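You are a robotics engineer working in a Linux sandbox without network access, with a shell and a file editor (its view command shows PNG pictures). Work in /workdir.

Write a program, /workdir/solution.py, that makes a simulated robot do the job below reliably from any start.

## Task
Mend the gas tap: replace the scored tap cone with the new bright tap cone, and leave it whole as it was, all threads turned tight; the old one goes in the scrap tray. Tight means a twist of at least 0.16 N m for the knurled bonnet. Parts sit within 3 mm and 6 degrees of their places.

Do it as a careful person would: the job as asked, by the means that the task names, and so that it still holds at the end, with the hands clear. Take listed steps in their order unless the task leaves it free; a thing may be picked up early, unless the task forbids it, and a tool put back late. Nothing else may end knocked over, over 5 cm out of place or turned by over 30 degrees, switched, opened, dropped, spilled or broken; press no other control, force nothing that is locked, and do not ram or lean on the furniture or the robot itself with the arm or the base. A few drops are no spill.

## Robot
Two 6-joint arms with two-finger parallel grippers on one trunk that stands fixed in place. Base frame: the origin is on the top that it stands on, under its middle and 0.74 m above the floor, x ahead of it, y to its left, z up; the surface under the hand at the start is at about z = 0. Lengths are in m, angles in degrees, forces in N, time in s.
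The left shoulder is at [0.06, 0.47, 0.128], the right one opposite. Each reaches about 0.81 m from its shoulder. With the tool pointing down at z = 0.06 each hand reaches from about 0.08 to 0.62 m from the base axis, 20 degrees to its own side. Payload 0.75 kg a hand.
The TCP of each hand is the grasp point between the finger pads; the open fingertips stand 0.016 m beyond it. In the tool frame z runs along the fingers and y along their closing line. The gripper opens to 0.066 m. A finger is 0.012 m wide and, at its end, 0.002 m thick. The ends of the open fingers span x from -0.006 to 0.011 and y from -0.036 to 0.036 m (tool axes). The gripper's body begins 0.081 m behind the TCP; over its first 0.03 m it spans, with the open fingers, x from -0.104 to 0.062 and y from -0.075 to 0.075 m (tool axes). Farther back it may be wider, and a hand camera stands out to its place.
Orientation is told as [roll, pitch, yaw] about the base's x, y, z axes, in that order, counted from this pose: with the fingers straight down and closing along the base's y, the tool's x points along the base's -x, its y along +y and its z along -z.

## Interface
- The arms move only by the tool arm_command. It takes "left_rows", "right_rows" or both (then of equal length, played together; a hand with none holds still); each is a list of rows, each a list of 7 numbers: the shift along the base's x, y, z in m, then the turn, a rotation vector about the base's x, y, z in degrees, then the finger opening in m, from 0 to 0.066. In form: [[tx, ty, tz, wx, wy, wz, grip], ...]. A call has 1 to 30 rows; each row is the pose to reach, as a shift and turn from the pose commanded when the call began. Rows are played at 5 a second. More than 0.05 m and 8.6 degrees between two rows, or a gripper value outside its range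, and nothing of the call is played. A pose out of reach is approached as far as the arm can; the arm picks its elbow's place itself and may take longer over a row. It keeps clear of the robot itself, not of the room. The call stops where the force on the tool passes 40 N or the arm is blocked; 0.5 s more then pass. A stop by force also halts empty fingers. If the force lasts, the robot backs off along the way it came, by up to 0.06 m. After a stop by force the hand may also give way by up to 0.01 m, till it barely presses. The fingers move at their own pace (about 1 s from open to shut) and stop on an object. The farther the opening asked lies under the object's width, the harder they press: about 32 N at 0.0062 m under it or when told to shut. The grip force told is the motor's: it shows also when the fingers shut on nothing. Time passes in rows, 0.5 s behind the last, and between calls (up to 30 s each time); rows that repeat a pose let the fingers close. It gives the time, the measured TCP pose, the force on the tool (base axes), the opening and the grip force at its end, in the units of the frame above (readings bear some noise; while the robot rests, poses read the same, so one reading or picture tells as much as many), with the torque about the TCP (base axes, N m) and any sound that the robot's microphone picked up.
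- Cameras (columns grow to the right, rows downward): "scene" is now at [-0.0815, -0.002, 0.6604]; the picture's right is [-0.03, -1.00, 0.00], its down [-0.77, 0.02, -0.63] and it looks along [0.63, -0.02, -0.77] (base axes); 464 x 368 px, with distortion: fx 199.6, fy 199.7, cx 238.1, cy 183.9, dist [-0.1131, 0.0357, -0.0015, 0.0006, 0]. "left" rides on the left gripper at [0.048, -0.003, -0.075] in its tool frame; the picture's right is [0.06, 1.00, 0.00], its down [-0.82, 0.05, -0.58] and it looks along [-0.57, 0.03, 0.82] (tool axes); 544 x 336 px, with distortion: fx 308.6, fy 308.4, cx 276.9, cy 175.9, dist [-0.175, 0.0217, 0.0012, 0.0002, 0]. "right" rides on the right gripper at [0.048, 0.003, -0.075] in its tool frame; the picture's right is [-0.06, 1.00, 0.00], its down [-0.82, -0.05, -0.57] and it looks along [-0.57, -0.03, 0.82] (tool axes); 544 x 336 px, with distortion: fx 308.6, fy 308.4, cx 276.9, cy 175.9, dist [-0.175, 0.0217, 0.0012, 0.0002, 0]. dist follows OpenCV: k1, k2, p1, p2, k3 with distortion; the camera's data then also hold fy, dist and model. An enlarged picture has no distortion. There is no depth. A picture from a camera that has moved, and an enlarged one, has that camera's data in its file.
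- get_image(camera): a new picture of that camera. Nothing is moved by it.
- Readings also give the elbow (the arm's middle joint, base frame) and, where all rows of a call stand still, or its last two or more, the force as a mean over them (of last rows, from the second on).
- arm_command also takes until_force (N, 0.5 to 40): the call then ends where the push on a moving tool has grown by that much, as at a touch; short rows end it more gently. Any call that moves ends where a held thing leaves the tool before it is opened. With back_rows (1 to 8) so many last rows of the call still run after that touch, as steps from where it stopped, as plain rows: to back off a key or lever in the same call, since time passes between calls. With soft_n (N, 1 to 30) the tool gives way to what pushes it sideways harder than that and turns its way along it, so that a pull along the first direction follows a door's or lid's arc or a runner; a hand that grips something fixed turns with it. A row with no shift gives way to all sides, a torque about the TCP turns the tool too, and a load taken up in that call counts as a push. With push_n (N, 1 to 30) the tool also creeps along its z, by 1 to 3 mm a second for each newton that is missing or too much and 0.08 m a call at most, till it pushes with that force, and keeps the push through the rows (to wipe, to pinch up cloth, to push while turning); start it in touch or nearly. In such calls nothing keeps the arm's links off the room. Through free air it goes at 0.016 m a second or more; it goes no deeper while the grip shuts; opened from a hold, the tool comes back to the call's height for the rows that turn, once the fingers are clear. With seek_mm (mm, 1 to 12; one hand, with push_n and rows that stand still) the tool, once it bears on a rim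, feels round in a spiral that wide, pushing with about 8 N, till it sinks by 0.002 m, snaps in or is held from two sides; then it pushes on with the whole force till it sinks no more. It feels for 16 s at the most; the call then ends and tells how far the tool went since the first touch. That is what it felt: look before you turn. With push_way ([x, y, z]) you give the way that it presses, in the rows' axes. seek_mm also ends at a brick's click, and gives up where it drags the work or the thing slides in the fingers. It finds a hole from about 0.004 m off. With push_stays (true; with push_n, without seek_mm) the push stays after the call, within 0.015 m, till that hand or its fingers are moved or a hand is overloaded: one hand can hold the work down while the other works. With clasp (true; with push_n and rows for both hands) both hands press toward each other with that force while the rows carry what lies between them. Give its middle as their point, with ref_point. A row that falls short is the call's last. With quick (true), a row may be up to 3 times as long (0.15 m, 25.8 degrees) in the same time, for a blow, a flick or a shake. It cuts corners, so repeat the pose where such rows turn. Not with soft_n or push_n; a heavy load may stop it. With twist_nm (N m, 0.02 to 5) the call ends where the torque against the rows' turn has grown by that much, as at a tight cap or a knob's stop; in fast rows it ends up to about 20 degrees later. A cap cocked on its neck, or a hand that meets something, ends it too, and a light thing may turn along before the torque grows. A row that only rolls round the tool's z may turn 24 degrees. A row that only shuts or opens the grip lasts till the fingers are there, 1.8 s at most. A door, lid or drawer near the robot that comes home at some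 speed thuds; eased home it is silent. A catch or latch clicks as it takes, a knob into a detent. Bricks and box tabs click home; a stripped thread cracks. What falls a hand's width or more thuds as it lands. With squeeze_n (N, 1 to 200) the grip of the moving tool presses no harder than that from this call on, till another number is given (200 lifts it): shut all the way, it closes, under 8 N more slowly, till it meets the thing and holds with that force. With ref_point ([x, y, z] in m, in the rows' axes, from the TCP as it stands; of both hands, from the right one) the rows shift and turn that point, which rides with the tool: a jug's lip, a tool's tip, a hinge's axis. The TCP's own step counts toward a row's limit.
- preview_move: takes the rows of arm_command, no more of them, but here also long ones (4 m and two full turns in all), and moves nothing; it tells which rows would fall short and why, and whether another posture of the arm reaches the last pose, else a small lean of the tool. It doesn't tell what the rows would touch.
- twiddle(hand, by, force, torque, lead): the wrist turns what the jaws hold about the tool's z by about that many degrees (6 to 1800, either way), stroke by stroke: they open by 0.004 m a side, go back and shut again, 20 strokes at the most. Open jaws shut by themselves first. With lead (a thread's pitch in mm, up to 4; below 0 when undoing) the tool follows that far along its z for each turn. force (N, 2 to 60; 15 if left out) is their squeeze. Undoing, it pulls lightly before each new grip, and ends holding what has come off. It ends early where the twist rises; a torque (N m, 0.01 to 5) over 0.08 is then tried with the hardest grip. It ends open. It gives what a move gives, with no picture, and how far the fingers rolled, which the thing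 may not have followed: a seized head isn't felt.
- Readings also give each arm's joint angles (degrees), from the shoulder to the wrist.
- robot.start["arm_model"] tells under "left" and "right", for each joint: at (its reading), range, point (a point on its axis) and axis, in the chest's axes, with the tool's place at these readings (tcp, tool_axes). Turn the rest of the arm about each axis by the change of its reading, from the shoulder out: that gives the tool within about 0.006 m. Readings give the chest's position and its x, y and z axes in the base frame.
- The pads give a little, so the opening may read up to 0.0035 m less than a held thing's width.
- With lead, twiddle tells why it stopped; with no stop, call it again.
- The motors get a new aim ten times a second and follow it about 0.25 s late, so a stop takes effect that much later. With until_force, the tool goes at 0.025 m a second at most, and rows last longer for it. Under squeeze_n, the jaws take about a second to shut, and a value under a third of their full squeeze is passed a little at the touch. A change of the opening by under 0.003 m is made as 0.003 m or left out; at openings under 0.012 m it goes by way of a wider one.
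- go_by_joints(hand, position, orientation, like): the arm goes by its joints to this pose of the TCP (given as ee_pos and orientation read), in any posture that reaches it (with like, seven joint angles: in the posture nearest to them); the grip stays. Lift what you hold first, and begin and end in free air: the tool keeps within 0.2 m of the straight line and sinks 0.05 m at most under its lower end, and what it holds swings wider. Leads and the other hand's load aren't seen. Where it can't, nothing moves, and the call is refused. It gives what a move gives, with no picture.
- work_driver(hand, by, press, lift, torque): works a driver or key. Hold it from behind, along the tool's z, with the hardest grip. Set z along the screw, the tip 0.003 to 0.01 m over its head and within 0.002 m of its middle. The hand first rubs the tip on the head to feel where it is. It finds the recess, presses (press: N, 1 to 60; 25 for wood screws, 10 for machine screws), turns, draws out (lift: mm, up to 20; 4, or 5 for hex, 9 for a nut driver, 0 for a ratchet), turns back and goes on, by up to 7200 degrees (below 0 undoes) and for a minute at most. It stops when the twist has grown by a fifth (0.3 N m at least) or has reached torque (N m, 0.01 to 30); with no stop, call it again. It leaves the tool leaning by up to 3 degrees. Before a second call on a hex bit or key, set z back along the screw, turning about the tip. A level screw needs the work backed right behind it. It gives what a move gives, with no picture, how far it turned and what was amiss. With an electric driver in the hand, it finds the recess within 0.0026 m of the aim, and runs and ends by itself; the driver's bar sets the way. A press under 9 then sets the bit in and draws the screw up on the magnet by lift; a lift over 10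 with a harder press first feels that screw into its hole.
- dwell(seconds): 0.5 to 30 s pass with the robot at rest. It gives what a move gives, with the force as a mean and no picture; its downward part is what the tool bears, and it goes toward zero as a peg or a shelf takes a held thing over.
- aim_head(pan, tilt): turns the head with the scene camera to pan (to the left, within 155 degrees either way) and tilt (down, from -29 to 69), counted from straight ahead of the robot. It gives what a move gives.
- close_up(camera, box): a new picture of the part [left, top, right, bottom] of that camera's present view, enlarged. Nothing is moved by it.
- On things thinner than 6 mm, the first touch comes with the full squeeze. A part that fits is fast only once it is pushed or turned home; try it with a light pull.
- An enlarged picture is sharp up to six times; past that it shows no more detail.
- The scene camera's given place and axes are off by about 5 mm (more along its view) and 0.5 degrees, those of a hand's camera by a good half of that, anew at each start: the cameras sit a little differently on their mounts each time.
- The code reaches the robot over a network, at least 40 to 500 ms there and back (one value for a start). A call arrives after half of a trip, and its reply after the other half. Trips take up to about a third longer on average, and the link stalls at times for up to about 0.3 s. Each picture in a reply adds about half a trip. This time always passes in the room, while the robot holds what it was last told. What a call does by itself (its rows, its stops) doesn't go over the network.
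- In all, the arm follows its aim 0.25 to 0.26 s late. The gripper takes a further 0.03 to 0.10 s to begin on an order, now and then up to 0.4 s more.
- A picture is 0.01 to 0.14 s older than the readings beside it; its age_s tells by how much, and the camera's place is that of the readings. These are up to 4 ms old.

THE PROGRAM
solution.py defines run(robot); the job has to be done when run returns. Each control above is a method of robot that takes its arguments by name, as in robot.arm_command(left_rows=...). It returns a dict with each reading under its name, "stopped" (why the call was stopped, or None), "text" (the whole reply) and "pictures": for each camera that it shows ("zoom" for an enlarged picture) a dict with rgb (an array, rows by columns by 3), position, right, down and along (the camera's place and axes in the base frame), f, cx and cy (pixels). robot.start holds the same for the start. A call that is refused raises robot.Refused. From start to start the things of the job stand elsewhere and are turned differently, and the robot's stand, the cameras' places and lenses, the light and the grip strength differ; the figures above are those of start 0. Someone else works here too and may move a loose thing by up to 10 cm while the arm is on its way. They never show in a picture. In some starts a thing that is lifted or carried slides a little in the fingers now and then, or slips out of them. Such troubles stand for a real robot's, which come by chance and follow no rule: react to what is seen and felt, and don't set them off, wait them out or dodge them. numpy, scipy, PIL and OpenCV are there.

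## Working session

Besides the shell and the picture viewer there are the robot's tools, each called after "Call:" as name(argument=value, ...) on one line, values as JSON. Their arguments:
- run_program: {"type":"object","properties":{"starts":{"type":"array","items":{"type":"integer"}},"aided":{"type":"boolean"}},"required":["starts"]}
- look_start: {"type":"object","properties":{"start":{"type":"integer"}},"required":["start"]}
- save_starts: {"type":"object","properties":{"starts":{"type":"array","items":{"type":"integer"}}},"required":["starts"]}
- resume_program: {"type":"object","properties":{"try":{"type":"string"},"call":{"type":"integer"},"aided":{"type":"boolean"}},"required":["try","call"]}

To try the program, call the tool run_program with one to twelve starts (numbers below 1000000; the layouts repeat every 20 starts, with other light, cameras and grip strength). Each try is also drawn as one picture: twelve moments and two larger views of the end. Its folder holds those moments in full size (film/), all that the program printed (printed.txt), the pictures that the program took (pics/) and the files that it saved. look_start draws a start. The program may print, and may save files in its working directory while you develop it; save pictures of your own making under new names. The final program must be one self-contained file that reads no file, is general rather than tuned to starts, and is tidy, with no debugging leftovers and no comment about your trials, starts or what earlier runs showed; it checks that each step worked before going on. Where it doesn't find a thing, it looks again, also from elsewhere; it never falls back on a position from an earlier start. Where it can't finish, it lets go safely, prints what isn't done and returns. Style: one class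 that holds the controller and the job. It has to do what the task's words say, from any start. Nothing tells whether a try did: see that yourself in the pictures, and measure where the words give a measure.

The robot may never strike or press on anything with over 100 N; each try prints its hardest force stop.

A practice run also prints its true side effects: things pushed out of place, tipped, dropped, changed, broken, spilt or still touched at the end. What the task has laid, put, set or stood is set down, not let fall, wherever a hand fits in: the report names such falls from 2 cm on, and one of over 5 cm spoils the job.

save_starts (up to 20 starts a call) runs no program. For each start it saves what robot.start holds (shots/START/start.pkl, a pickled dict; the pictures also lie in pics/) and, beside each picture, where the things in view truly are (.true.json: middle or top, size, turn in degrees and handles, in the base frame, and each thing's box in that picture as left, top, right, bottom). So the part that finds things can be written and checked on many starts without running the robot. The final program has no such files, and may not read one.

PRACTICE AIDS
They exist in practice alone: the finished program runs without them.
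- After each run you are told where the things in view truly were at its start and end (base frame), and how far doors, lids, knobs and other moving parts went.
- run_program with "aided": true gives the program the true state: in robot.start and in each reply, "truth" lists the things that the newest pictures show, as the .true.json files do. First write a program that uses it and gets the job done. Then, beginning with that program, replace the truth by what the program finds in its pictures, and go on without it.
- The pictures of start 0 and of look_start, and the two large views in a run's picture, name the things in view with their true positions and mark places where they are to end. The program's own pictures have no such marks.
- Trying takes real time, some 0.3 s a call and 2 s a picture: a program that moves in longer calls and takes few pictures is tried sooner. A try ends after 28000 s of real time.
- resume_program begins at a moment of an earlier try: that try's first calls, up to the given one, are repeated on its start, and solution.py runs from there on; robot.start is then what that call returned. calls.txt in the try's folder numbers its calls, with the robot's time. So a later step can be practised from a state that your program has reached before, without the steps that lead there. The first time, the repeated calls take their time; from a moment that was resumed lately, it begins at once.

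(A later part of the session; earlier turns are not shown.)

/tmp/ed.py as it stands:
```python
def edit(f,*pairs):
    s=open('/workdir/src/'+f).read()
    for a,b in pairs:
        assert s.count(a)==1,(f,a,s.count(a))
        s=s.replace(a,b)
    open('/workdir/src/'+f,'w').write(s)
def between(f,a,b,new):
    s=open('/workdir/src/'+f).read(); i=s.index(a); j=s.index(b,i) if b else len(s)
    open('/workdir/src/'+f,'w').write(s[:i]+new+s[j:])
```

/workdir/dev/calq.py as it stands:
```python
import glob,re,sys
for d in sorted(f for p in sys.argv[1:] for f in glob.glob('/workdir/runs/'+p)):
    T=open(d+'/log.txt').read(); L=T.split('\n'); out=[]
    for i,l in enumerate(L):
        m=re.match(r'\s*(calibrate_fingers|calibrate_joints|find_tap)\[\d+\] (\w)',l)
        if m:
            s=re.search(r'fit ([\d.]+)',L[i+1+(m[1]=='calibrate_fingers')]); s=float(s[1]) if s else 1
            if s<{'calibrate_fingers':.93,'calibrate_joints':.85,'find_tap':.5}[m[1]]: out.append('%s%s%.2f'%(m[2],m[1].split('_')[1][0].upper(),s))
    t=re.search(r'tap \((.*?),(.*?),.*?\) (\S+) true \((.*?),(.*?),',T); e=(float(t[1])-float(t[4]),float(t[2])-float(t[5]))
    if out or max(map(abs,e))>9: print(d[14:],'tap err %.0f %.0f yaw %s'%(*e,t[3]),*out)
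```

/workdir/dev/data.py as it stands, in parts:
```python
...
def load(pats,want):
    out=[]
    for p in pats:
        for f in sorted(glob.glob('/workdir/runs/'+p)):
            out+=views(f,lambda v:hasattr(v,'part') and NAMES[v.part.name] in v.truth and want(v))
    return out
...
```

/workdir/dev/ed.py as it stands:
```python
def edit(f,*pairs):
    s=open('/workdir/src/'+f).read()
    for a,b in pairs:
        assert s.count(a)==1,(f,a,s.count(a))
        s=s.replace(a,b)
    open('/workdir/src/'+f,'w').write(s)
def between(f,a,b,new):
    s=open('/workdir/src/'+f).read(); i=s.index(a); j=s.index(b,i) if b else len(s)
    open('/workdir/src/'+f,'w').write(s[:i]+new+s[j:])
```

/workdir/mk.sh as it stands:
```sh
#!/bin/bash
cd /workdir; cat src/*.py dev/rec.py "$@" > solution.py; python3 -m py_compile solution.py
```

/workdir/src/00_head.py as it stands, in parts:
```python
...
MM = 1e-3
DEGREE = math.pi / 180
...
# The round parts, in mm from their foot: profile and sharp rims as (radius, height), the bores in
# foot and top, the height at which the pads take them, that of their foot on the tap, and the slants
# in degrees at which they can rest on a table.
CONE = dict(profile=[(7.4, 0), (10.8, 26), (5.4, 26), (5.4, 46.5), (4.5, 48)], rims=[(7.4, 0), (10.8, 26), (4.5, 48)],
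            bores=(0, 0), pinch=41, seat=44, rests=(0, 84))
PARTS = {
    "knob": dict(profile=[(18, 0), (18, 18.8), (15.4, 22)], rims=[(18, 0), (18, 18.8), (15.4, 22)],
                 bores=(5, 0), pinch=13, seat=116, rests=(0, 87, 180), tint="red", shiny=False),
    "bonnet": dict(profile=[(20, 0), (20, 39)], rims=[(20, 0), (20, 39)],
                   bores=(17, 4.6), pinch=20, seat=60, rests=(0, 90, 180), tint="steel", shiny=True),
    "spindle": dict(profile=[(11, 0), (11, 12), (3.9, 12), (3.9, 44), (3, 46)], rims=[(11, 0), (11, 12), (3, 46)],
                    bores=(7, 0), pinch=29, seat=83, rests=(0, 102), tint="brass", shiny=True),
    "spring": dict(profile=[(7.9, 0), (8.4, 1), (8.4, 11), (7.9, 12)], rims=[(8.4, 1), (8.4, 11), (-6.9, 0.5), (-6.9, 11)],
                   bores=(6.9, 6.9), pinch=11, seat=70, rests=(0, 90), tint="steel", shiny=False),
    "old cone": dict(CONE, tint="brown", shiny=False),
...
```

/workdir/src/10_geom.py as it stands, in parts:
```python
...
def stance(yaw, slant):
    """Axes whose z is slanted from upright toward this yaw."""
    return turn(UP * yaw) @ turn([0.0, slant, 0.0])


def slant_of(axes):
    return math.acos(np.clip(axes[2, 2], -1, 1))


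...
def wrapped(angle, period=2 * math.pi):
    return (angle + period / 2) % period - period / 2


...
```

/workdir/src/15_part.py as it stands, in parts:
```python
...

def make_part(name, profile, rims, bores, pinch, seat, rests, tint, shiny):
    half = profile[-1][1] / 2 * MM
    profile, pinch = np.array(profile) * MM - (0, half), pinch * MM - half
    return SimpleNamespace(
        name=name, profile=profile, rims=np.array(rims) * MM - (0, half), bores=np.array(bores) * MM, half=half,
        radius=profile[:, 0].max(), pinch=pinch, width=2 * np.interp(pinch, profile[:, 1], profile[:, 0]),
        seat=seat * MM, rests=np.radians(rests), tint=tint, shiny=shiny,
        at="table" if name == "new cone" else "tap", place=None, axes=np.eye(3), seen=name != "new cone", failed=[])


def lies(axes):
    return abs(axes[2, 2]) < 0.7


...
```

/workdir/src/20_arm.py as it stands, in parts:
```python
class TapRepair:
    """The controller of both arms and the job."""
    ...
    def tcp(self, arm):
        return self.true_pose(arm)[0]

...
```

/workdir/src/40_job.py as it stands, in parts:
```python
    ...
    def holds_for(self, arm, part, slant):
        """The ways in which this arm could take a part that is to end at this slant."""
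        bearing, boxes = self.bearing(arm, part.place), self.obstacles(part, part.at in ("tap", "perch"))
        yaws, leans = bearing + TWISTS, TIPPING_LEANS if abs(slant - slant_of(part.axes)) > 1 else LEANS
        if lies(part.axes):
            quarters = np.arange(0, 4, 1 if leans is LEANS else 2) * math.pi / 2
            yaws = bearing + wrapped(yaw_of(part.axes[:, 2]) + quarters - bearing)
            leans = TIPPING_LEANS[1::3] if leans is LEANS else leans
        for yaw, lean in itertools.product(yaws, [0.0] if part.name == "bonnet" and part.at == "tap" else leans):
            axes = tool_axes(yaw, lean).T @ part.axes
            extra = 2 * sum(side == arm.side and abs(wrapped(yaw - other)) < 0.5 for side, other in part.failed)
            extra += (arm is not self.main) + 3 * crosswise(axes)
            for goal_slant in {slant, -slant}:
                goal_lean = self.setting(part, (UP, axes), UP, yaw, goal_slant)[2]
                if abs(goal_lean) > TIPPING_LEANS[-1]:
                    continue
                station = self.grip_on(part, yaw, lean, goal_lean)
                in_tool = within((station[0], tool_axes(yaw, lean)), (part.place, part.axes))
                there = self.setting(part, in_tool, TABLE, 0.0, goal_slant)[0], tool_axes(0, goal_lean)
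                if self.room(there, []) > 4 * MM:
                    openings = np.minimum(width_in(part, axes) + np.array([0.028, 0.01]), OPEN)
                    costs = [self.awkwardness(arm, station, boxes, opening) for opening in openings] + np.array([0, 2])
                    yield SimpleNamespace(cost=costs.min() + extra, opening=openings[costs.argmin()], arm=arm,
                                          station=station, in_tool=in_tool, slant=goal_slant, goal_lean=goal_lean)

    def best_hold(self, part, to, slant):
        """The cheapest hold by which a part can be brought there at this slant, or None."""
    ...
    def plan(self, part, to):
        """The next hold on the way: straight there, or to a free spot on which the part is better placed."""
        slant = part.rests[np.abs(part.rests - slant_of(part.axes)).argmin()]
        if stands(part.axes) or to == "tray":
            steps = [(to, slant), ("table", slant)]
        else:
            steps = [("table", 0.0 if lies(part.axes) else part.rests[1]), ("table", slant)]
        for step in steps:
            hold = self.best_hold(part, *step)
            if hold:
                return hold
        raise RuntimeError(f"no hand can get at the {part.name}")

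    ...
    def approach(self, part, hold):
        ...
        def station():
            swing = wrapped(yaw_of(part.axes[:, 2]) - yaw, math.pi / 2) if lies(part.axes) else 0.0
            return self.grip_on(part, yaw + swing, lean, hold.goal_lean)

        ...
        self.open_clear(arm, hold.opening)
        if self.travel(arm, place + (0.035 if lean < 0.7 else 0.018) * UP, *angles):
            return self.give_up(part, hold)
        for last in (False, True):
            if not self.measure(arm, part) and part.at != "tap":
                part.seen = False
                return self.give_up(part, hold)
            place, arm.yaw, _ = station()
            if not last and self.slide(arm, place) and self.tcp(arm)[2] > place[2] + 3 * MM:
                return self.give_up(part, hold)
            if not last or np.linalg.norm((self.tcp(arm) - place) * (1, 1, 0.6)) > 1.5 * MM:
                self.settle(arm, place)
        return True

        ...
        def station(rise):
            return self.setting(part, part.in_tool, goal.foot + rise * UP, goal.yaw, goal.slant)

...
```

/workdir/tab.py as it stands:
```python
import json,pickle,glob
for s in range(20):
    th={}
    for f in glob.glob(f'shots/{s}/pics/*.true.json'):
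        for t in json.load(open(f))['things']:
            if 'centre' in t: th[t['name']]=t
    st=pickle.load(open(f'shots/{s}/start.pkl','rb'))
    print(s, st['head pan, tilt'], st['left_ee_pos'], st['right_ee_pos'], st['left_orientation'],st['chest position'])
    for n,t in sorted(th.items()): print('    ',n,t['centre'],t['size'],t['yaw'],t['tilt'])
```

```bash
cd /workdir; cat dev/state.py | head -40; cat dev/plantest.py | head -60; grep -n "part.pinch\|part.width\|\.pinch\b" src/*.py | cut -c1-160
```

```text
# state.py FOLDER CALL -> writes dev/blob.py with the job's state after that call
import pickle,sys,base64,zlib
S=pickle.load(open(sys.argv[1]+'/states.pkl','rb')); c=int(sys.argv[2])
assert c in S, sorted(S)
open('/workdir/dev/blob.py','w').write('STATE_CALL = %d\nSTATE_BLOB = %r\n'%(c,base64.b64encode(zlib.compress(S[c]))))
from L import *
import time
from multiprocessing import Pool
def job_for(n):
    f=glob.glob('/workdir/runs/029_start%d'%n)[0]
    st=pickle.load(open('/workdir/shots/%d/start.pkl'%n,'rb'))
    job=TapRepair(SimpleNamespace(start=st))
    S=pickle.load(open(f+'/states.pkl','rb')); d,_=pickle.loads(S[min(S)])
    job.tap,job.tray,job.leaflet,job.free=d['tap'],d['tray'],d['leaflet'],d['free']; job.main=[a for a in job.arms if a.side==d['main'].side][0]
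    for p in job.parts.values():
        if p.at=='tap': p.place=job.tap[0]+(p.seat+p.half)*UP
    c=job.parts['new cone']; c.place=d['parts']['new cone'].place+c.half*UP; c.seen=True
    return job
def one(seed):
    rng=np.random.default_rng(seed); n=int(rng.choice([1,2,3,4,5,6,7,8,10,11,12,13])); job=job_for(n)
    order=['knob','bonnet','spindle','spring','old cone']; k=rng.integers(5); name=order[k]
    for o in order[:k]:
        p=job.parts[o]; p.place=job.places_on('table',job.main,p)[0]+p.half*UP; p.at='table'
    part=job.parts[name]; spot=job.places_on('table',job.main,part)[0]; part.at='table'
    while True:
        foot=job.tap[0]+rng.uniform(0,1)*(spot-job.tap[0])+rng.normal(0,.06,3)*FLAT
        part.axes=stance(rng.uniform(0,6.28),rng.choice(part.rests[1:])); part.place=foot+rest_height(part,part.axes)*UP
        H=part_hull(part,(part.place,part.axes),0)
        if min(box_distance(H,*b).min() for b in job.obstacles(part,False))>0 and job.ground_at(foot)[0]==0: break
    out='%2d %-8s s%3.0f at %s dplate %3.0f:'%(n,name,slant_of(part.axes)/DEGREE,(foot-job.tap[0])[:2]*1e3,1e3*box_distance(H,*job.tap,PLATE).min()); t0=time.time()
    for step in range(6):
        try: h=job.plan(part,'table')
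        except RuntimeError: return False,out+' NONE world %s finite holds %d'%(foot[:2]*1e3,sum(h.cost<1e9 for a in job.arms for h in job.holds_for(a,part,slant_of(part.axes)))),step,time.time()-t0
        place,yaw,lean=h.station; it=within((place,tool_axes(yaw,lean)),(part.place,part.axes))
        g=job.best_goal(h.arm,part,it,job.places_on('table',h.arm,part),h.slant)
        out+=' [%s tw%.0f l%.0f>%.0f tw%.0f c%.1f+%.1f]'%(h.arm.side[0],(yaw-job.bearing(h.arm,place))/DEGREE,lean/DEGREE,h.goal_lean/DEGREE,(g.yaw-job.bearing(h.arm,g.foot))/DEGREE,h.cost,g.cost)
        part.place,part.axes=composed((g.station[0],tool_axes(*g.station[1:])),it)
        if stands(part.axes): return True,out,step+1,time.time()-t0
    return False,out+' LOOP',6,time.time()-t0
if __name__=='__main__':
    R=Pool(2).map(one,range(int(sys.argv[1]),int(sys.argv[2])),1)
    for i,r in enumerate(R):
        if not r[0] or i<14: print(r[1])
    print(np.mean([r[0] for r in R]),np.bincount([r[2] for r in R if r[0]]),np.mean([r[3] for r in R]))
src/15_part.py:31:    return 2 * part.half if crosswise(axes) else part.width
src/40_job.py:55:        origin = pinch - part.pinch * axes[:, 2] * (stands(part.axes) or part.half > 0.02 and not crosswise(axes))
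src/40_job.py:355:            if self.approach(part, SimpleNamespace(arm=arm, station=station, goal_lean=0.0, opening=min(part.width + 0.028, OPEN))):
src/40_job.py:362:        self.set_grip(arm, part.width + 0.015)
```

```bash
cd /workdir; cp -r src old/v5; python3 - <<'E'
import sys; sys.path.insert(0,'/workdir/dev')
from ed import edit, between
edit('src/00_head.py',
 ("foot and top, the height at which the pads take them, that of their foot on the tap, and the slants\n# in degrees at which they can rest on a table.",
  "foot and top, the heights at which the pads can take them, that of their foot on the tap, and the\n# slants in degrees at which they can rest on a table."),
 ("pinch=41,","pinches=[41, 17],"),("pinch=13,","pinches=[13],"),("pinch=20,","pinches=[20],"),("pinch=29,","pinches=[29, 6],"),("pinch=11,","pinches=[11],"))
edit('src/15_part.py',
 ("bores, pinch, seat, rests","bores, pinches, seat, rests"),
 ("""    profile, pinch = np.array(profile) * MM - (0, half), pinch * MM - half
""","""    profile = np.array(profile) * MM - (0, half)
    grips = [(height, 2 * np.interp(height, profile[:, 1], profile[:, 0])) for height in np.array(pinches) * MM - half]
"""),
 ("radius=profile[:, 0].max(), pinch=pinch, width=2 * np.interp(pinch, profile[:, 1], profile[:, 0]),","radius=profile[:, 0].max(), grips=grips, pinch=grips[0][0], width=grips[0][1],"))
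edit('src/40_job.py',
 ("""        for step in steps:
            hold = self.best_hold(part, *step)
            if hold:
                return hold
""","""        grips = part.grips[::-1 if len(part.failed) % 4 > 1 else 1] if lies(part.axes) else part.grips[:1]
        for (part.pinch, part.width), step in itertools.product(grips, steps):
            hold = self.best_hold(part, *step)
            if hold:
                return hold
"""),
 ("""            extra = 2 * sum(side == arm.side and abs(wrapped(yaw - other)) < 0.5 for side, other in part.failed)
""","""            extra = sum(0.5 + 2 * (abs(wrapped(yaw - other)) < 0.5) for side, other in part.failed if side == arm.side)
"""),
 ("self.tcp(arm)[2] > place[2] + 3 * MM:\n                return self.give_up","self.tcp(arm)[2] > place[2] + (3 + min(len(part.failed), 3)) * MM:\n                return self.give_up"))
E
./mk.sh; python3 - <<'E'
import sys; sys.path.insert(0,'/workdir/dev')
from L import *
f=glob.glob('/workdir/runs/034_start10')[0]
st=pickle.load(open('/workdir/shots/10/start.pkl','rb'))
job=TapRepair(SimpleNamespace(start=st))
S=pickle.load(open(f+'/states.pkl','rb')); print(sorted(S))
d,_=pickle.loads(S[max(S)])
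job.tap,job.tray,job.leaflet,job.free=d['tap'],d['tray'],d['leaflet'],d['free']; job.main=[a for a in job.arms if a.side==d['main'].side][0]
for n,p in d['parts'].items():
    q=job.parts[n]; q.place,q.axes,q.at,q.seen=p.place,p.axes,p.at,p.seen
    print(n,p.at,p.seen,p.place,slant_of(p.axes)/DEGREE)
E
tail -12 runs/034_start10/log.txt | cut -c1-300
```

```text
[21, 30, 52, 55, 79, 151, 161, 170, 188, 192, 214, 236, 240, 259, 277, 280, 303, 326, 329, 353, 367, 397, 414]
knob table True [0.18 0.   0.01] 0.0
bonnet table True [0.25 0.19 0.02] 8.537736462515939e-07
spindle table True [0.15 0.14 0.02] 1.2074182697257333e-06
spring table True [0.28 0.29 0.01] 0.0
old cone table False [ 0.31 -0.19  0.09] 0.12499103045121253
new cone table True [0.24 0.09 0.02] 8.537736462515939e-07
        .identify fit 0.24/12 score 0.08 (357.3,-226.4,10.6) s84 y72
      sight[578] r old cone (376.0,-203.0,0.0) 0.3 -> False | truth-est (-11.4,97.7,-79.6) tilt 79/0 yaw 158.0/-11
        .identify fit 0.33/25 score 0.06 (367.3,-199.4,22.4) s44 y-84
    go_and_look[579] (170.0,0.0,0.0) -> l
    sight[581] l old cone (170.0,0.0,0.0) 0.3 -> False | truth-est (-11.4,97.7,-79.6) tilt 79/0 yaw 158.0/-11
      .identify fit 0.24/24 score 0.02 (170.6,3.9,10.6) s84 y-131
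    scan[582] l old cone (170.0,0.0,0.0) 0.3 -> True | truth-est (-2.1,1.7,1.5) tilt 79/84 yaw 158.0/55
      .spot_part [(299.0,-90.0,0.0) (275.0,-75.0,0.0) (221.0,-132.0,0.0) (275.0,-100.5,0.0)]
      sight[583] l old cone (299.0,-90.0,0.0) 0.3 -> True | truth-est (-2.1,1.7,1.5) tilt 79/84 yaw 158.0/55
        .identify fit 0.54/60 score 0.30 (296.0,-91.9,10.5) s84 y55
  find_tray[584]  -> None
  plan[586] old cone tray ...Traceback (most recent call last):
  File "<stdin>", line 3, in <module>
  File "/workdir/dev/ed.py", line 2, in edit
    s=open('/workdir/src/'+f).read()
      ~~~~^^^^^^^^^^^^^^^^^^^
FileNotFoundError: [Errno 2] No such file or directory: '/workdir/src/src/00_head.py'
```

```bash
cd /workdir; python3 - <<'E'
import sys; sys.path.insert(0,'/workdir/dev')
from ed import edit, between
edit('00_head.py',
 ("foot and top, the height at which the pads take them, that of their foot on the tap, and the slants\n# in degrees at which they can rest on a table.",
  "foot and top, the heights at which the pads can take them, that of their foot on the tap, and the\n# slants in degrees at which they can rest on a table."),
 ("pinch=41,","pinches=[41, 17],"),("pinch=13,","pinches=[13],"),("pinch=20,","pinches=[20],"),("pinch=29,","pinches=[29, 6],"),("pinch=11,","pinches=[11],"))
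edit('15_part.py',
 ("bores, pinch, seat, rests","bores, pinches, seat, rests"),
 ("""    profile, pinch = np.array(profile) * MM - (0, half), pinch * MM - half
""","""    profile = np.array(profile) * MM - (0, half)
    grips = [(height, 2 * np.interp(height, profile[:, 1], profile[:, 0])) for height in np.array(pinches) * MM - half]
"""),
 ("radius=profile[:, 0].max(), pinch=pinch, width=2 * np.interp(pinch, profile[:, 1], profile[:, 0]),","radius=profile[:, 0].max(), grips=grips, pinch=grips[0][0], width=grips[0][1],"))
edit('40_job.py',
 ("""        for step in steps:
            hold = self.best_hold(part, *step)
            if hold:
                return hold
""","""        grips = part.grips[::-1 if len(part.failed) % 4 > 1 else 1] if lies(part.axes) else part.grips[:1]
        for (part.pinch, part.width), step in itertools.product(grips, steps):
            hold = self.best_hold(part, *step)
            if hold:
                return hold
"""),
 ("""            extra = 2 * sum(side == arm.side and abs(wrapped(yaw - other)) < 0.5 for side, other in part.failed)
""","""            extra = sum(0.5 + 2 * (abs(wrapped(yaw - other)) < 0.5) for side, other in part.failed if side == arm.side)
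"""),
 ("self.tcp(arm)[2] > place[2] + 3 * MM:\n                return self.give_up","self.tcp(arm)[2] > place[2] + (3 + min(len(part.failed), 3)) * MM:\n                return self.give_up"))
E
./mk.sh; cat > dev/wedge.py <<'E'
from L import *
f=glob.glob('/workdir/runs/034_start10')[0]
st=pickle.load(open('/workdir/shots/10/start.pkl','rb'))
job=TapRepair(SimpleNamespace(start=st))
S=pickle.load(open(f+'/states.pkl','rb'))
d,_=pickle.loads(S[max(S)])
job.tap,job.tray,job.leaflet,job.free=d['tap'],d['tray'],d['leaflet'],d['free']; job.main=[a for a in job.arms if a.side==d['main'].side][0]
for n,p in d['parts'].items():
    q=job.parts[n]; q.place,q.axes,q.at,q.seen=p.place,p.axes,p.at,p.seen
c=job.parts['old cone']; c.seen=True
print(job.tap,job.tray)
for yaw,sl,z in ((55,84,10.5),(55,79,12)):
    c.place=np.array([296,-91.9,z])*MM; c.axes=stance(yaw*DEGREE,sl*DEGREE)
    try:
        h=job.plan(c,'tray'); print(h.arm.side,h.cost,h.to,h.station[0]*1e3,np.degrees(h.station[1:]),h.opening,c.pinch,c.width)
    except RuntimeError as e: print(e)
E
cd dev; python3 wedge.py
```

```text
(array([ 0.33, -0.  ,  0.  ]), array([[ 1.  , -0.01,  0.  ],
       [ 0.01,  1.  ,  0.  ],
       [ 0.  ,  0.  ,  1.  ]])) (array([ 0.31, -0.19,  0.  ]), array([[ 0.26, -0.97,  0.  ],
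       [ 0.97,  0.26,  0.  ],
       [ 0.  ,  0.  ,  1.  ]]))
no hand can get at the old cone
no hand can get at the old cone
```

```bash
cd /workdir/dev; export OMP_NUM_THREADS=1 OPENBLAS_NUM_THREADS=1; timeout 560 python3 plantest.py 0 120 2>&1 | tail -22 | cut -c1-220
```

```text
12 spring   s 90 at [-276.36  -91.18] dplate 220: [r tw-72 l0>0 tw90 c1.8+0.9] [r tw87 l-36>54 tw-45 c2.5+5.6]
 6 spindle  s102 at [-163.69   33.71] dplate  88: [l tw-37 l36>0 tw0 c5.9+0.6] [l tw-95 l-36>64 tw-45 c6.0+6.3]
12 bonnet   s180 at [-131.15    5.75] dplate  61: [r tw-30 l56>-34 tw90 c5.6+3.2] [r tw91 l44>-46 tw30 c5.7+5.0]
11 knob     s 87 at [-73.06 210.72] dplate 120: [l tw46 l52>-35 tw-45 c3.8+2.0]
10 old cone s 84 at [-29.   147.53] dplate  51: [l tw9 l0>0 tw90 c0.1+1.0] [l tw-85 l-36>48 tw45 c2.5+2.6]
10 old cone s 84 at [-218.45  195.85] dplate 182: [l tw40 l44>-40 tw0 c2.3+2.1]
 6 spindle  s102 at [-219.48   32.14] dplate 149: [l tw29 l56>-46 tw0 c6.2+3.8]
13 spring   s 90 at [   4.29 -286.9 ] dplate 202: [r tw-58 l-36>54 tw45 c2.2+5.6]
10 bonnet   s180 at [-162.56  167.65] dplate 126: [l tw15 l48>-42 tw90 c2.3+3.5] [l tw-89 l-40>50 tw15 c3.5+2.8]
 6 old cone s 84 at [-140.42   47.32] dplate  68: [l tw-135 l32>-52 tw0 c6.5+4.6]
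11 old cone s 84 at [-59.87  70.22] dplate   1: NONE world [272.52 169.23] finite holds 0
 2 knob     s 87 at [  28.48 -121.46] dplate  29: [r tw-46 l56>-31 tw60 c7.6+2.4]
 8 bonnet   s180 at [-14.86 172.7 ] dplate  78: [l tw59 l-40>50 tw-75 c2.4+3.8] [l tw-74 l-36>54 tw15 c4.6+4.4]
12 old cone s 84 at [-216.77   23.44] dplate 143: [r tw-20 l-12>0 tw-15 c5.0+1.1] [r tw72 l-24>60 tw45 c2.7+3.5]
 7 knob     s 87 at [ -31.94 -136.59] dplate  46: NONE world [286.75 -34.36] finite holds 6
 1 spring   s 90 at [ 65.1  -26.22] dplate   6: NONE world [ 448.41 -124.98] finite holds 2
0.975 [ 0 44 73] 0.7463044345378875
```

```bash
cd /workdir; ./mk.sh
```

```text
(no output)
```

Call:
run_program(starts=[51,52,53,54,55,56,57,58,59,60,61,63], aided=true)

```text
start 51: the program ran to its end; ended at 708 s after 688 calls; force stops 0; side effects: none; picture: runs/036_start51/film.png
truly, at the start (base frame, m): bright tap cone middle [0.3, 0.213, 0.024], turned -4.0 degrees; knurled bonnet middle [0.33, 0.1, 0.079], turned -90.0 degrees; tap knob middle [0.33, 0.1, 0.127], turned -90.0 degrees; scrap tray top [0.191, -0.118, 0.006], turned -102.0 degrees; leaflet middle [0.57, 0.077, 0.133], turned -77.0 degrees
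truly, at the end (base frame, m): knurled bonnet middle [0.33, 0.1, 0.079], turned 106.0 degrees; tap knob middle [0.329, 0.1, 0.127], turned -83.0 degrees; scored tap cone middle [0.189, -0.118, 0.03], turned -114.0 degrees; scrap tray top [0.191, -0.118, 0.006], turned -102.0 degrees; scrap tray middle [0.191, -0.118, 0.018], turned -102.0 degrees
The tap is mended.
done 707.6

start 52: the program ran to its end; ended at 874 s after 708 calls; force stops 0; side effects: none; picture: runs/036_start52/film.png
truly, at the start (base frame, m): bright tap cone middle [0.396, 0.056, 0.024], turned 7.0 degrees; knurled bonnet middle [0.38, -0.05, 0.079], turned -90.0 degrees; tap knob middle [0.38, -0.05, 0.127], turned -90.0 degrees; scrap tray top [0.271, -0.241, 0.006], turned -112.0 degrees; scrap tray middle [0.271, -0.241, 0.018], turned -112.0 degrees; leaflet middle [0.63, -0.082, 0.133], turned -104.0 degrees
truly, at the end (base frame, m): bright tap cone middle [0.38, -0.05, 0.068], turned 86.0 degrees; knurled bonnet middle [0.38, -0.05, 0.079], turned 82.0 degrees; tap knob middle [0.38, -0.05, 0.127], turned -99.0 degrees; scored tap cone middle [0.271, -0.237, 0.03], turned -93.0 degrees; scrap tray top [0.271, -0.241, 0.006], turned -112.0 degrees; scrap tray middle [0.271, -0.241, 0.018], turned -112.0 degrees
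The tap is mended.
done 874.3

start 53: the program ran to its end; ended at 952 s after 685 calls; force stops 0; side effects: none; picture: runs/036_start53/film.png
truly, at the start (base frame, m): bright tap cone middle [0.246, 0.016, 0.024], turned -70.0 degrees; knurled bonnet middle [0.38, -0.1, 0.079], turned -90.0 degrees; tap knob middle [0.38, -0.1, 0.127], turned -90.0 degrees; scrap tray top [0.261, -0.305, 0.006], turned -124.0 degrees; scrap tray middle [0.261, -0.305, 0.018], turned -124.0 degrees; leaflet middle [0.617, -0.195, 0.133], turned -73.0 degrees
truly, at the end (base frame, m): knurled bonnet middle [0.38, -0.1, 0.079], turned 72.0 degrees; tap knob middle [0.38, -0.1, 0.127], turned -89.0 degrees; scored tap cone middle [0.262, -0.307, 0.03], turned -99.0 degrees; scrap tray top [0.261, -0.305, 0.006], turned -124.0 degrees; scrap tray middle [0.261, -0.305, 0.018], turned -124.0 degrees
The tap is mended.
done 952.0

start 54: the program ran to its end; ended at 989 s after 708 calls; force stops 0; side effects: none; picture: runs/036_start54/film.png
truly, at the start (base frame, m): bright tap cone middle [0.228, -0.079, 0.024], turned -78.0 degrees; knurled bonnet middle [0.38, -0.1, 0.079], turned -90.0 degrees; tap knob middle [0.38, -0.1, 0.127], turned -90.0 degrees; scrap tray top [0.324, -0.295, 0.006], turned -108.0 degrees; scrap tray middle [0.324, -0.295, 0.018], turned -108.0 degrees; leaflet middle [0.661, 0.016, 0.133], turned -80.0 degrees
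truly, at the end (base frame, m): bright tap cone middle [0.38, -0.099, 0.068], turned -92.0 degrees; knurled bonnet middle [0.38, -0.1, 0.079], turned 80.0 degrees; tap knob middle [0.38, -0.1, 0.127], turned -93.0 degrees; scored tap cone middle [0.325, -0.291, 0.03], turned -108.0 degrees; scrap tray top [0.324, -0.295, 0.006], turned -108.0 degrees; scrap tray middle [0.324, -0.295, 0.018], turned -108.0 degrees
The tap is mended.
done 989.1

start 55: the program ran to its end; ended at 863 s after 707 calls; force stops 0; side effects: none; picture: runs/036_start55/film.png
truly, at the start (base frame, m): bright tap cone middle [0.371, 0.213, 0.024], turned -53.0 degrees; knurled bonnet middle [0.33, -0.05, 0.079], turned -90.0 degrees; tap knob middle [0.33, -0.05, 0.127], turned -90.0 degrees; scrap tray top [0.203, -0.16, 0.006], turned -73.0 degrees; scrap tray middle [0.203, -0.16, 0.018], turned -73.0 degrees; leaflet middle [0.565, 0.013, 0.133], turned -73.0 degrees
truly, at the end (base frame, m): tap spindle middle [0.33, -0.05, 0.106], turned -90.0 degrees; knurled bonnet middle [0.33, -0.05, 0.08], turned 93.0 degrees; tap knob middle [0.33, -0.05, 0.127], turned -91.0 degrees; scored tap cone middle [0.207, -0.158, 0.03], turned -82.0 degrees; scrap tray top [0.203, -0.16, 0.006], turned -73.0 degrees; scrap tray middle [0.203, -0.16, 0.018], turned -73.0 degrees
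The tap is mended.
done 862.4

start 56: the program ran to its end; ended at 782 s after 691 calls; force stops 0; side effects: none; picture: runs/036_start56/film.png
truly, at the start (base frame, m): bright tap cone middle [0.285, 0.074, 0.024], turned -163.0 degrees; knurled bonnet middle [0.33, -0.05, 0.079], turned -90.0 degrees; tap knob middle [0.33, -0.05, 0.127], turned -90.0 degrees; scrap tray top [0.302, -0.336, 0.006], turned -103.0 degrees; scrap tray middle [0.302, -0.336, 0.018], turned -103.0 degrees; leaflet middle [0.552, -0.076, 0.133], turned -90.0 degrees
truly, at the end (base frame, m): bright tap cone middle [0.33, -0.05, 0.068], turned -98.0 degrees; knurled bonnet middle [0.33, -0.05, 0.079], turned 89.0 degrees; tap knob middle [0.33, -0.051, 0.127], turned -92.0 degrees; scored tap cone middle [0.31, -0.339, 0.03], turned -119.0 degrees; scrap tray top [0.302, -0.336, 0.006], turned -103.0 degrees; scrap tray middle [0.302, -0.336, 0.018], turned -103.0 degrees
The tap is mended.
done 781.7

start 57: the program ran to its end; ended at 703 s after 678 calls; force stops 0; side effects: none; picture: runs/036_start57/film.png
truly, at the start (base frame, m): bright tap cone middle [0.297, 0.205, 0.024], turned -77.0 degrees; knurled bonnet middle [0.33, 0.1, 0.079], turned -90.0 degrees; tap knob middle [0.33, 0.1, 0.127], turned -90.0 degrees; scrap tray top [0.279, -0.177, 0.006], turned -101.0 degrees; scrap tray middle [0.279, -0.177, 0.018], turned -101.0 degrees; leaflet middle [0.568, 0.002, 0.133], turned -79.0 degrees
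truly, at the end (base frame, m): knurled bonnet middle [0.33, 0.1, 0.079], turned 109.0 degrees; tap knob middle [0.33, 0.1, 0.127], turned -89.0 degrees; scored tap cone middle [0.282, -0.151, 0.03], turned -106.0 degrees; scrap tray top [0.279, -0.177, 0.006], turned -101.0 degrees; scrap tray middle [0.279, -0.177, 0.018], turned -101.0 degrees
The tap is mended.
done 702.9

start 58: the program ran to its end; ended at 809 s after 724 calls; force stops 0; side effects: none; picture: runs/036_start58/film.png
truly, at the start (base frame, m): bright tap cone middle [0.445, 0.34, 0.024], turned -137.0 degrees; knurled bonnet middle [0.38, 0.05, 0.079], turned -90.0 degrees; tap knob middle [0.38, 0.05, 0.127], turned -90.0 degrees; scrap tray top [0.434, -0.228, 0.006], turned -88.0 degrees; scrap tray middle [0.434, -0.228, 0.018], turned -88.0 degrees; leaflet middle [0.636, 0.05, 0.133], turned -84.0 degrees
truly, at the end (base frame, m): tap spring middle [0.38, 0.051, 0.077], turned -89.0 degrees; knurled bonnet middle [0.38, 0.05, 0.079], turned 102.0 degrees; tap knob middle [0.38, 0.05, 0.127], turned -89.0 degrees; scored tap cone middle [0.442, -0.22, 0.03], turned -115.0 degrees; scrap tray top [0.434, -0.228, 0.006], turned -88.0 degrees; scrap tray middle [0.434, -0.228, 0.018], turned -88.0 degrees
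The tap is mended.
done 808.8

start 59: the program ran to its end; ended at 836 s after 725 calls; force stops 0; side effects: none; picture: runs/036_start59/film.png
truly, at the start (base frame, m): bright tap cone middle [0.384, 0.11, 0.024], turned 26.0 degrees; knurled bonnet middle [0.28, -0.05, 0.079], turned -90.0 degrees; tap knob middle [0.28, -0.05, 0.127], turned -90.0 degrees; scrap tray top [0.183, -0.295, 0.006], turned -125.0 degrees; leaflet middle [0.548, 0.068, 0.133], turned -101.0 degrees; scrap tray middle [0.183, -0.295, 0.018], turned -125.0 degrees
truly, at the end (base frame, m): bright tap cone middle [0.28, -0.05, 0.068], turned 90.0 degrees; tap spindle middle [0.28, -0.05, 0.106], turned -92.0 degrees; knurled bonnet middle [0.28, -0.05, 0.079], turned 91.0 degrees; tap knob middle [0.28, -0.05, 0.127], turned 174.0 degrees; scored tap cone middle [0.2, -0.293, 0.03], turned -99.0 degrees; scrap tray top [0.183, -0.295, 0.006], turned -125.0 degrees; scrap tray middle [0.183, -0.295, 0.018], turned -125.0 degrees
The tap is mended.
done 835.6

start 60: the program ran to its end; ended at 774 s after 723 calls; force stops 0; side effects: none; picture: runs/036_start60/film.png
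truly, at the start (base frame, m): bright tap cone middle [0.42, 0.033, 0.024], turned -86.0 degrees; knurled bonnet middle [0.33, 0.05, 0.079], turned -90.0 degrees; tap knob middle [0.33, 0.05, 0.127], turned -90.0 degrees; scrap tray top [0.313, -0.21, 0.006], turned -57.0 degrees; scrap tray middle [0.313, -0.21, 0.018], turned -57.0 degrees; leaflet middle [0.564, 0.106, 0.133], turned -92.0 degrees
truly, at the end (base frame, m): tap spring middle [0.33, 0.049, 0.077], turned -77.0 degrees; tap spindle middle [0.33, 0.05, 0.106], turned -87.0 degrees; knurled bonnet middle [0.33, 0.05, 0.079], turned 87.0 degrees; tap knob middle [0.33, 0.05, 0.127], turned -85.0 degrees; scored tap cone middle [0.315, -0.214, 0.03], turned -107.0 degrees; scrap tray top [0.313, -0.21, 0.006], turned -57.0 degrees; scrap tray middle [0.313, -0.21, 0.018], turned -57.0 degrees
The tap is mended.
done 773.8

start 61: the program ran to its end; ended at 696 s after 686 calls; force stops 0; side effects: none; picture: runs/036_start61/film.png
truly, at the start (base frame, m): bright tap cone middle [0.51, -0.07, 0.024], turned -59.0 degrees; knurled bonnet middle [0.38, -0.1, 0.079], turned -90.0 degrees; tap knob middle [0.38, -0.1, 0.127], turned -90.0 degrees; scrap tray top [0.401, -0.329, 0.006], turned -80.0 degrees; scrap tray middle [0.401, -0.329, 0.018], turned -80.0 degrees; leaflet middle [0.663, -0.11, 0.133], turned -87.0 degrees
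truly, at the end (base frame, m): bright tap cone middle [0.38, -0.1, 0.068], turned -84.0 degrees; knurled bonnet middle [0.38, -0.1, 0.079], turned -163.0 degrees; tap knob middle [0.38, -0.1, 0.127], turned -110.0 degrees; scored tap cone middle [0.398, -0.329, 0.03], turned -118.0 degrees; scrap tray top [0.401, -0.329, 0.006], turned -80.0 degrees; scrap tray middle [0.401, -0.329, 0.018], turned -80.0 degrees
The tap is mended.
done 695.9

start 63: the program ran to its end; ended at 769 s after 717 calls; force stops 0; side effects: none; picture: runs/036_start63/film.png
truly, at the start (base frame, m): bright tap cone middle [0.373, 0.054, 0.024], turned 85.0 degrees; knurled bonnet middle [0.38, -0.05, 0.079], turned -90.0 degrees; tap knob middle [0.38, -0.05, 0.127], turned -90.0 degrees; scrap tray top [0.288, -0.277, 0.006], turned -57.0 degrees; scrap tray middle [0.288, -0.277, 0.018], turned -57.0 degrees; leaflet middle [0.576, -0.103, 0.133], turned -88.0 degrees
truly, at the end (base frame, m): bright tap cone middle [0.38, -0.049, 0.068], turned 89.0 degrees; knurled bonnet middle [0.38, -0.05, 0.079], turned 84.0 degrees; tap knob middle [0.38, -0.05, 0.127], turned -90.0 degrees; scored tap cone middle [0.291, -0.272, 0.03], turned -102.0 degrees; scrap tray top [0.288, -0.277, 0.006], turned -57.0 degrees; scrap tray middle [0.288, -0.277, 0.018], turned -57.0 degrees
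The tap is mended.
done 768.8
```

```bash
cd /workdir; python3 dev/tab.py runs/036_start* | grep -E '^==|[A-Z]{4}|:|line_up' | cut -c1-420
```

```text
== runs/036_start51
 CALIBRATE10 FIND22 s
369 line_up True     -88.0/89 m m m
== runs/036_start52
 CALIBRATE10 FIND22 s
381 line_up True     87.0/-90 m m m
== runs/036_start53
 CALIBRATE10 FIND24 s
370 line_up True     -91.0/-90 m m m
== runs/036_start54
 CALIBRATE10 FIND22 s
363 line_up True     -91.0/-90 m m m
439 spindle tap      |r31 L0>-0 s m m c c(2,0,-10 t0/3) LOWER462! slide469:blocked c m
== runs/036_start55
 CALIBRATE10 FIND22 CALIBRATE29 s
390 line_up True     -89.0/89 m m m
== runs/036_start56
 CALIBRATE10 FIND24 s
368 line_up True     -100.0/-90 m m m
== runs/036_start57
 CALIBRATE10 FIND22 s
367 line_up True     -90.0/89 m m m
== runs/036_start58
 CALIBRATE10 FIND22 s
269 old cone tray    |r59 L12>12 CALIBRATE271 m m c c m
391 line_up True     -100.0/-90 m m m
== runs/036_start59
 CALIBRATE10 FIND22 s
315 new cone tap     |l-48 L12>12 CALIBRATE315 s m m c c m
378 line_up True     90.0/-91 m m m
621 knob tap         |r88 L0>-0 APPROACH621! s m!(15,52,0 t0/0) GIVE_UP626 FIND632 s |r178 L0>-0 s m m(4,-3,-0 t0/0) c c m
== runs/036_start60
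 CALIBRATE10 FIND22 s
269 old cone tray    |r62 L12>12 CALIBRATE271 m m c c m
380 line_up True     -89.0/90 m m m
411 spring tap       |l-52 s(3,5,1 t0/0) m(3,5,2 t0/0) m(2,4,2 t0/0) c(2,4,7 t1/0) c(-1,0,8 t2/1) LOWER433! slide434:blocked c(-0,0,8 t8/0) m
== runs/036_start61
 CALIBRATE10 FIND24 s
378 line_up True     -88.0/90 m m m
== runs/036_start63
 CALIBRATE10 FIND24 s
376 line_up True     89.0/-91 m m m
```

```bash
cd /workdir; for s in 56 61; do echo == $s; grep -nE "passage|line_up|screw_on|tighten" runs/036_start$s/log.txt | cut -c1-220; done; python3 dev/calq.py '036_start*' | cut -c1-200
```

```text
== 56
214:      read_passage[326] r new cone -> None | truth-est (0.8,-1.1,-0.2) tilt 0/0 yaw -163.0/-161
216:        .passage_of -2.8
239:line_up[368] new cone -> True | truth-est (1.3,0.5,0.9) tilt 0/0 yaw -100.0/-90
340:screw_on[533] bonnet -> True
365:  tighten[584] r bonnet -> True | tcp (334.4,-52.5,89.9) tilt 0.2 F [4, 3, 0] Mz 0.36 gap 38.2
== 61
209:      read_passage[329] r new cone -> None | truth-est (0.4,-2.1,-0.5) tilt 0/0 yaw -59.0/119
211:        .passage_of None
213:        .passage_of 2.07
236:line_up[378] new cone -> True | truth-est (0.6,-1.0,0.5) tilt 0/0 yaw -88.0/90
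337:screw_on[539] bonnet -> True
363:  tighten[593] r bonnet -> True | tcp (367.7,-105.2,90.7) tilt 0.0 F [0, -2, 0] Mz 0.38 gap 39.1
036_start51 tap err 7 10 yaw -0.9
036_start53 tap err 2 9 yaw 0.2 rF0.89
036_start56 tap err 5 -2 yaw -0.0 rF0.92
036_start58 tap err -8 -2 yaw -0.3 rF0.92
036_start59 tap err 2 -2 yaw -0.9 vT0.44
036_start60 tap err 10 0 yaw -0.0 vT0.38 rJ0.79
036_start61 tap err -12 -6 yaw -0.3 rF0.90
036_start63 tap err -2 3 yaw -0.5 rF0.89
```

```bash
cd /workdir; sed -n 212,256p runs/036_start56/log.txt | cut -c1-200; echo; grep -n "read_passage" runs/036_start58/log.txt | cut -c1-100
```

```text
      sight[325] r new cone (289.8,73.5,24.1) 0.3 -> True | truth-est (0.8,-1.1,-0.2) tilt 0/0 yaw -163.0/-0
        .identify fit 0.88/96 score 0.73 (289.3,73.5,24.2) s0 y-144
      read_passage[326] r new cone -> None | truth-est (0.8,-1.1,-0.2) tilt 0/0 yaw -163.0/-161
        .locate fit 0.73/80 (288.7,73.3,25.4) s0 y-177
        .passage_of -2.8
      measure[329] r new cone -> True | truth-est (0.9,-0.0,0.0) tilt 0/0 yaw -163.0/-161
        .locate fit 0.80/84 (289.2,72.5,24.0) s0 y160
      slide[330] r (289.4,72.7,49.2) -> None | tcp (289.1,72.3,48.6) tilt 0.1 F [2, 3, 3] Mz -0.03 gap 38.9
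      settle[336] r (289.4,72.7,49.2) -> None | tcp (289.6,73.1,49.3) tilt 0.2 F [-3, -7, -2] Mz 0.00 gap 38.9
      measure[337] r new cone -> True | truth-est (1.0,-0.3,0.1) tilt 0/0 yaw -163.0/-161
        .locate fit 0.85/90 (289.1,72.8,23.9) s0 y174
    shut_on[338] r new cone -> True | tcp (290.0,73.3,49.8) tilt 0.2 F [0, 3, -1] Mz 0.02 gap 9.7
    slide[339] r (290.0,73.3,61.8) -> None | tcp (290.2,73.4,60.6) tilt 0.3 F [0, -1, -5] Mz -0.03 gap 9.7
    check_hold[344] r -> True | truth-est (0.1,0.2,0.9) tilt 0/1 yaw -163.0/-161
      .fit_held fit 0.78/50 (6.7,-0.2,25.6) s167 y177
  put[345] r tap 0 -> None
    carry[345] r goal c0.6 (334.1,-52.0,44.0) yaw57 lean13 tap -> True | tcp (332.6,-51.1,137.4) tilt 0.4 F [4, 6, -1] Mz 0.00 gap 9.7
      check_hold[346] r -> True | truth-est (0.7,1.2,1.0) tilt 1/1 yaw -173.0/-171
        .fit_held fit 0.80/51 (6.8,-0.2,25.6) s167 y176
    lower[347] r goal c0.6 (334.1,-52.0,44.0) yaw57 lean13 -> True | tcp (334.1,-51.4,93.7) tilt 0.3 F [-1, -1, 5] Mz -0.01 gap 9.7
      settle[347] r (334.5,-51.2,137.4) -> None | tcp (334.1,-50.7,139.5) tilt 0.3 F [-1, -2, -3] Mz -0.04 gap 9.7
      slide[349] r (334.5,-51.2,97.4) -> None | tcp (333.9,-51.2,98.1) tilt 0.1 F [1, 1, 4] Mz 0.01 gap 9.7
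      press[358] r 2 -> None | tcp (334.1,-51.4,93.7) tilt 0.3 F [-1, -1, 5] Mz -0.01 gap 9.7
    let_go[360] r tap -> None | tcp (334.2,-51.4,93.9) tilt 0.4 F [1, 1, -1] Mz 0.00 gap 30.6
    slide[362] r (334.2,-51.4,128.9) -> None | tcp (334.5,-52.3,128.0) tilt 0.1 F [0, 1, -4] Mz -0.01 gap 30.6
    measure[367] r new cone -> True | truth-est (0.1,0.2,0.2) tilt 0/0 yaw -173.0/-171
      .locate fit 0.79/84 (334.0,-51.8,67.8) s0 y161
line_up[368] new cone -> True | truth-est (1.3,0.5,0.9) tilt 0/0 yaw -100.0/-90
  approach[368] new cone hold right c0.0 yaw57 lean0>0 open39  s0 -> True
    measure[369] r new cone -> True | truth-est (0.1,0.2,0.7) tilt 0/0 yaw -173.0/-171
      .locate fit 0.82/84 (334.0,-51.8,67.3) s0 y161
    slide[370] r (335.1,-50.1,92.3) -> None | tcp (334.5,-49.6,91.2) tilt 0.1 F [1, 2, 3] Mz 0.00 gap 38.6
    settle[378] r (335.1,-50.1,92.3) -> None | tcp (334.9,-49.8,90.2) tilt 0.1 F [-3, -3, -2] Mz -0.03 gap 38.6
    measure[379] r new cone -> True | truth-est (0.4,0.1,0.7) tilt 0/0 yaw -173.0/-171
      .locate fit 0.79/83 (333.7,-51.6,67.3) s0 y161
  roll[382] r -0.0287 -> None | tcp (335.1,-49.8,90.3) tilt 0.0 F [2, 4, 0] Mz 0.05 gap 25.8
  settle[383] r (334.8,-50.0,92.3) -> None | tcp (335.1,-49.8,90.3) tilt 0.0 F [1, 1, -1] Mz -0.02 gap 25.8
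  shut_on[384] r new cone -> True | tcp (335.2,-49.9,90.3) tilt 0.0 F [1, 2, 0] Mz 0.02 gap 9.7
  roll[385] r 1.39 -> None | tcp (332.1,-50.0,90.3) tilt 0.5 F [-2, -1, 2] Mz -0.09 gap 9.9
  roll[388] r 0 -> None | tcp (332.6,-50.1,89.3) tilt 0.4 F [4, 8, 2] Mz 0.00 gap 25.8
  settle[389] r (334.8,-49.9,92.3) -> None | tcp (335.0,-49.7,91.7) tilt 0.2 F [-1, -2, -2] Mz -0.01 gap 25.8
  slide[392] r (335.0,-49.7,126.7) -> None | tcp (335.2,-49.5,126.0) tilt 0.1 F [0, -1, -3] Mz 0.02 gap 25.8
  measure[396] r new cone -> True | truth-est (1.3,0.5,0.9) tilt 0/0 yaw -100.0/-90
    .locate fit 0.79/82 (334.8,-52.1,67.1) s0 y-119
bring[397] spring tap -> None t=500

225:      read_passage[344] l new cone -> None | truth-est (-2.1,0.0,-0.4) tilt 0/0 yaw -137.0/-138
```

```bash
cd /workdir; for r in runs/035_start* runs/036_start*; do echo -n "$r "; awk '/^line_up/{f=1;print $0} f&&/measure/&&!m{m=1;print} f&&/roll|shut_on/{print} /^bring.*spring tap/{f=0}' $r/log.txt | sed -E 's/.*line_up.*yaw ([-0-9.\/]+).*/end \1/; s/.*measure.*yaw ([-0-9.\/]+).*/begin \1/; s/.*(roll|shut_on)\[[0-9]+\] . ([^>]*)-> .*tcp \(([^)]*)\).*F (\[.*\]) Mz ([-0-9.]+).*/\2 (\3) \4/' | sed -n '1,2p;4,5p' | tr '\n' '|'; echo; done | cut -c1-200
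```

```text
runs/035_start13 end -92.0/-90|begin -90.0/-88|new cone  (387.4,-98.7,89.6) [3, 4, 0]|-0.0323  (387.3,-98.6,89.7) [-3, -3, -1]|
runs/035_start40 end -90.0/90|begin -138.0/40|new cone  (334.5,49.4,90.9) [0, -2, 0]|0.809  (335.0,50.8,91.0) [3, 0, 4]|
runs/035_start41 end -90.0/-90|begin -52.0/-51|new cone  (386.7,-103.0,92.4) [2, 3, 1]|-0.691  (387.1,-103.5,92.5) [-4, -4, 0]|
runs/035_start42 end 89.0/90|begin 82.0/83|new cone  (282.1,-45.1,90.2) [2, 6, 2]|0.129  (281.1,-45.2,90.3) [-2, -1, 1]|
runs/035_start43 end 92.0/-90|begin 66.0/-117|new cone  (373.3,-45.8,93.8) [1, 1, 0]|0.537  (372.7,-45.2,93.8) [-4, -4, 0]|
runs/035_start44 end 88.0/-89|begin 83.0/-95|new cone  (380.5,-54.0,92.9) [-2, -5, 0]|0.133  (381.0,-54.0,93.1) [-2, -4, 0]|
runs/035_start45 end -88.0/90|begin -35.0/143|new cone  (293.8,48.5,90.3) [0, -3, 0]|-0.939  (292.5,49.0,90.8) [-2, 2, 0]|
runs/035_start46 end 90.0/90|begin 70.0/70|new cone  (277.4,43.6,89.9) [0, -1, 0]|0.328  (277.3,43.5,89.8) [2, -3, 2]|
runs/035_start47 end 90.0/90|begin 156.0/156|new cone  (333.5,100.3,92.5) [3, -2, -1]|-1.18  (331.5,100.2,92.4) [-3, 2, 4]|
runs/035_start48 end 88.0/90|begin 71.0/72|new cone  (386.3,41.6,93.3) [-1, 2, 0]|0.287  (386.9,42.1,93.6) [2, -2, 0]|
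runs/035_start49 end 91.0/90|begin 64.0/63|new cone  (338.4,0.5,92.0) [-4, 6, -1]|0.482  (338.7,0.6,91.7) [2, -2, 2]|
runs/035_start50 end -89.0/90|begin -83.0/97|new cone  (334.0,-0.1,93.8) [2, -2, 0]|-0.154  (333.9,-0.2,93.9) [-1, 2, 0]|
runs/036_start51 end -88.0/89|begin -12.0/165|new cone  (337.5,107.6,91.9) [0, -1, -1]|-1.32  (334.0,107.3,91.9) [-2, 0, 3]|
runs/036_start52 end 87.0/-90|begin 2.0/-179|new cone  (375.5,-42.5,93.9) [0, -1, -1]|1.57  (371.1,-41.9,94.0) [-9, -7, 1]|
runs/036_start53 end -91.0/-90|begin -90.0/-89|new cone  (382.3,-89.4,90.1) [4, 4, 1]|0.00437  (382.4,-89.5,90.1) [3, 4, 0]|
runs/036_start54 end -91.0/-90|begin -95.0/-94|new cone  (374.2,-95.1,94.2) [1, 1, -1]|0.126  (374.2,-95.1,94.3) [-2, -2, 0]|
runs/036_start55 end -89.0/89|begin -47.0/132|new cone  (328.0,-41.6,92.8) [2, 0, 0]|-0.653  (329.5,-42.6,93.0) [1, 0, 1]|
runs/036_start56 end -100.0/-90|begin -173.0/-171|new cone  (335.2,-49.9,90.3) [1, 2, 0]|1.39  (332.1,-50.0,90.3) [-2, -1, 2]|
runs/036_start57 end -90.0/89|begin -84.0/96|new cone  (332.1,95.5,92.5) [1, -4, 1]|-0.0425  (332.2,95.5,92.5) [2, -2, -1]|
runs/036_start58 end -100.0/-90|begin -172.0/-172|new cone  (373.7,44.0,97.6) [1, -2, 1]|1.42  (376.4,49.3,97.5) [4, -2, 8]|
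runs/036_start59 end 90.0/-91|begin 7.0/-173|new cone  (281.8,-51.0,93.4) [2, 5, 1]|1.45  (278.8,-50.4,93.7) [-2, -2, 0]|
runs/036_start60 end -89.0/90|begin -137.0/40|new cone  (339.7,50.0,90.6) [0, -1, 1]|0.823  (340.3,50.8,90.7) [1, -2, 3]|
runs/036_start61 end -88.0/90|begin -52.0/126|new cone  (368.7,-103.0,92.6) [4, 4, 1]|-0.605  (369.3,-104.7,92.7) [-1, -2, 0]|
runs/036_start63 end 89.0/-91|begin 79.0/-101|new cone  (377.8,-46.1,90.3) [0, 0, 1]|0.271  (377.6,-45.8,90.6) [-2, -2, -1]|
```

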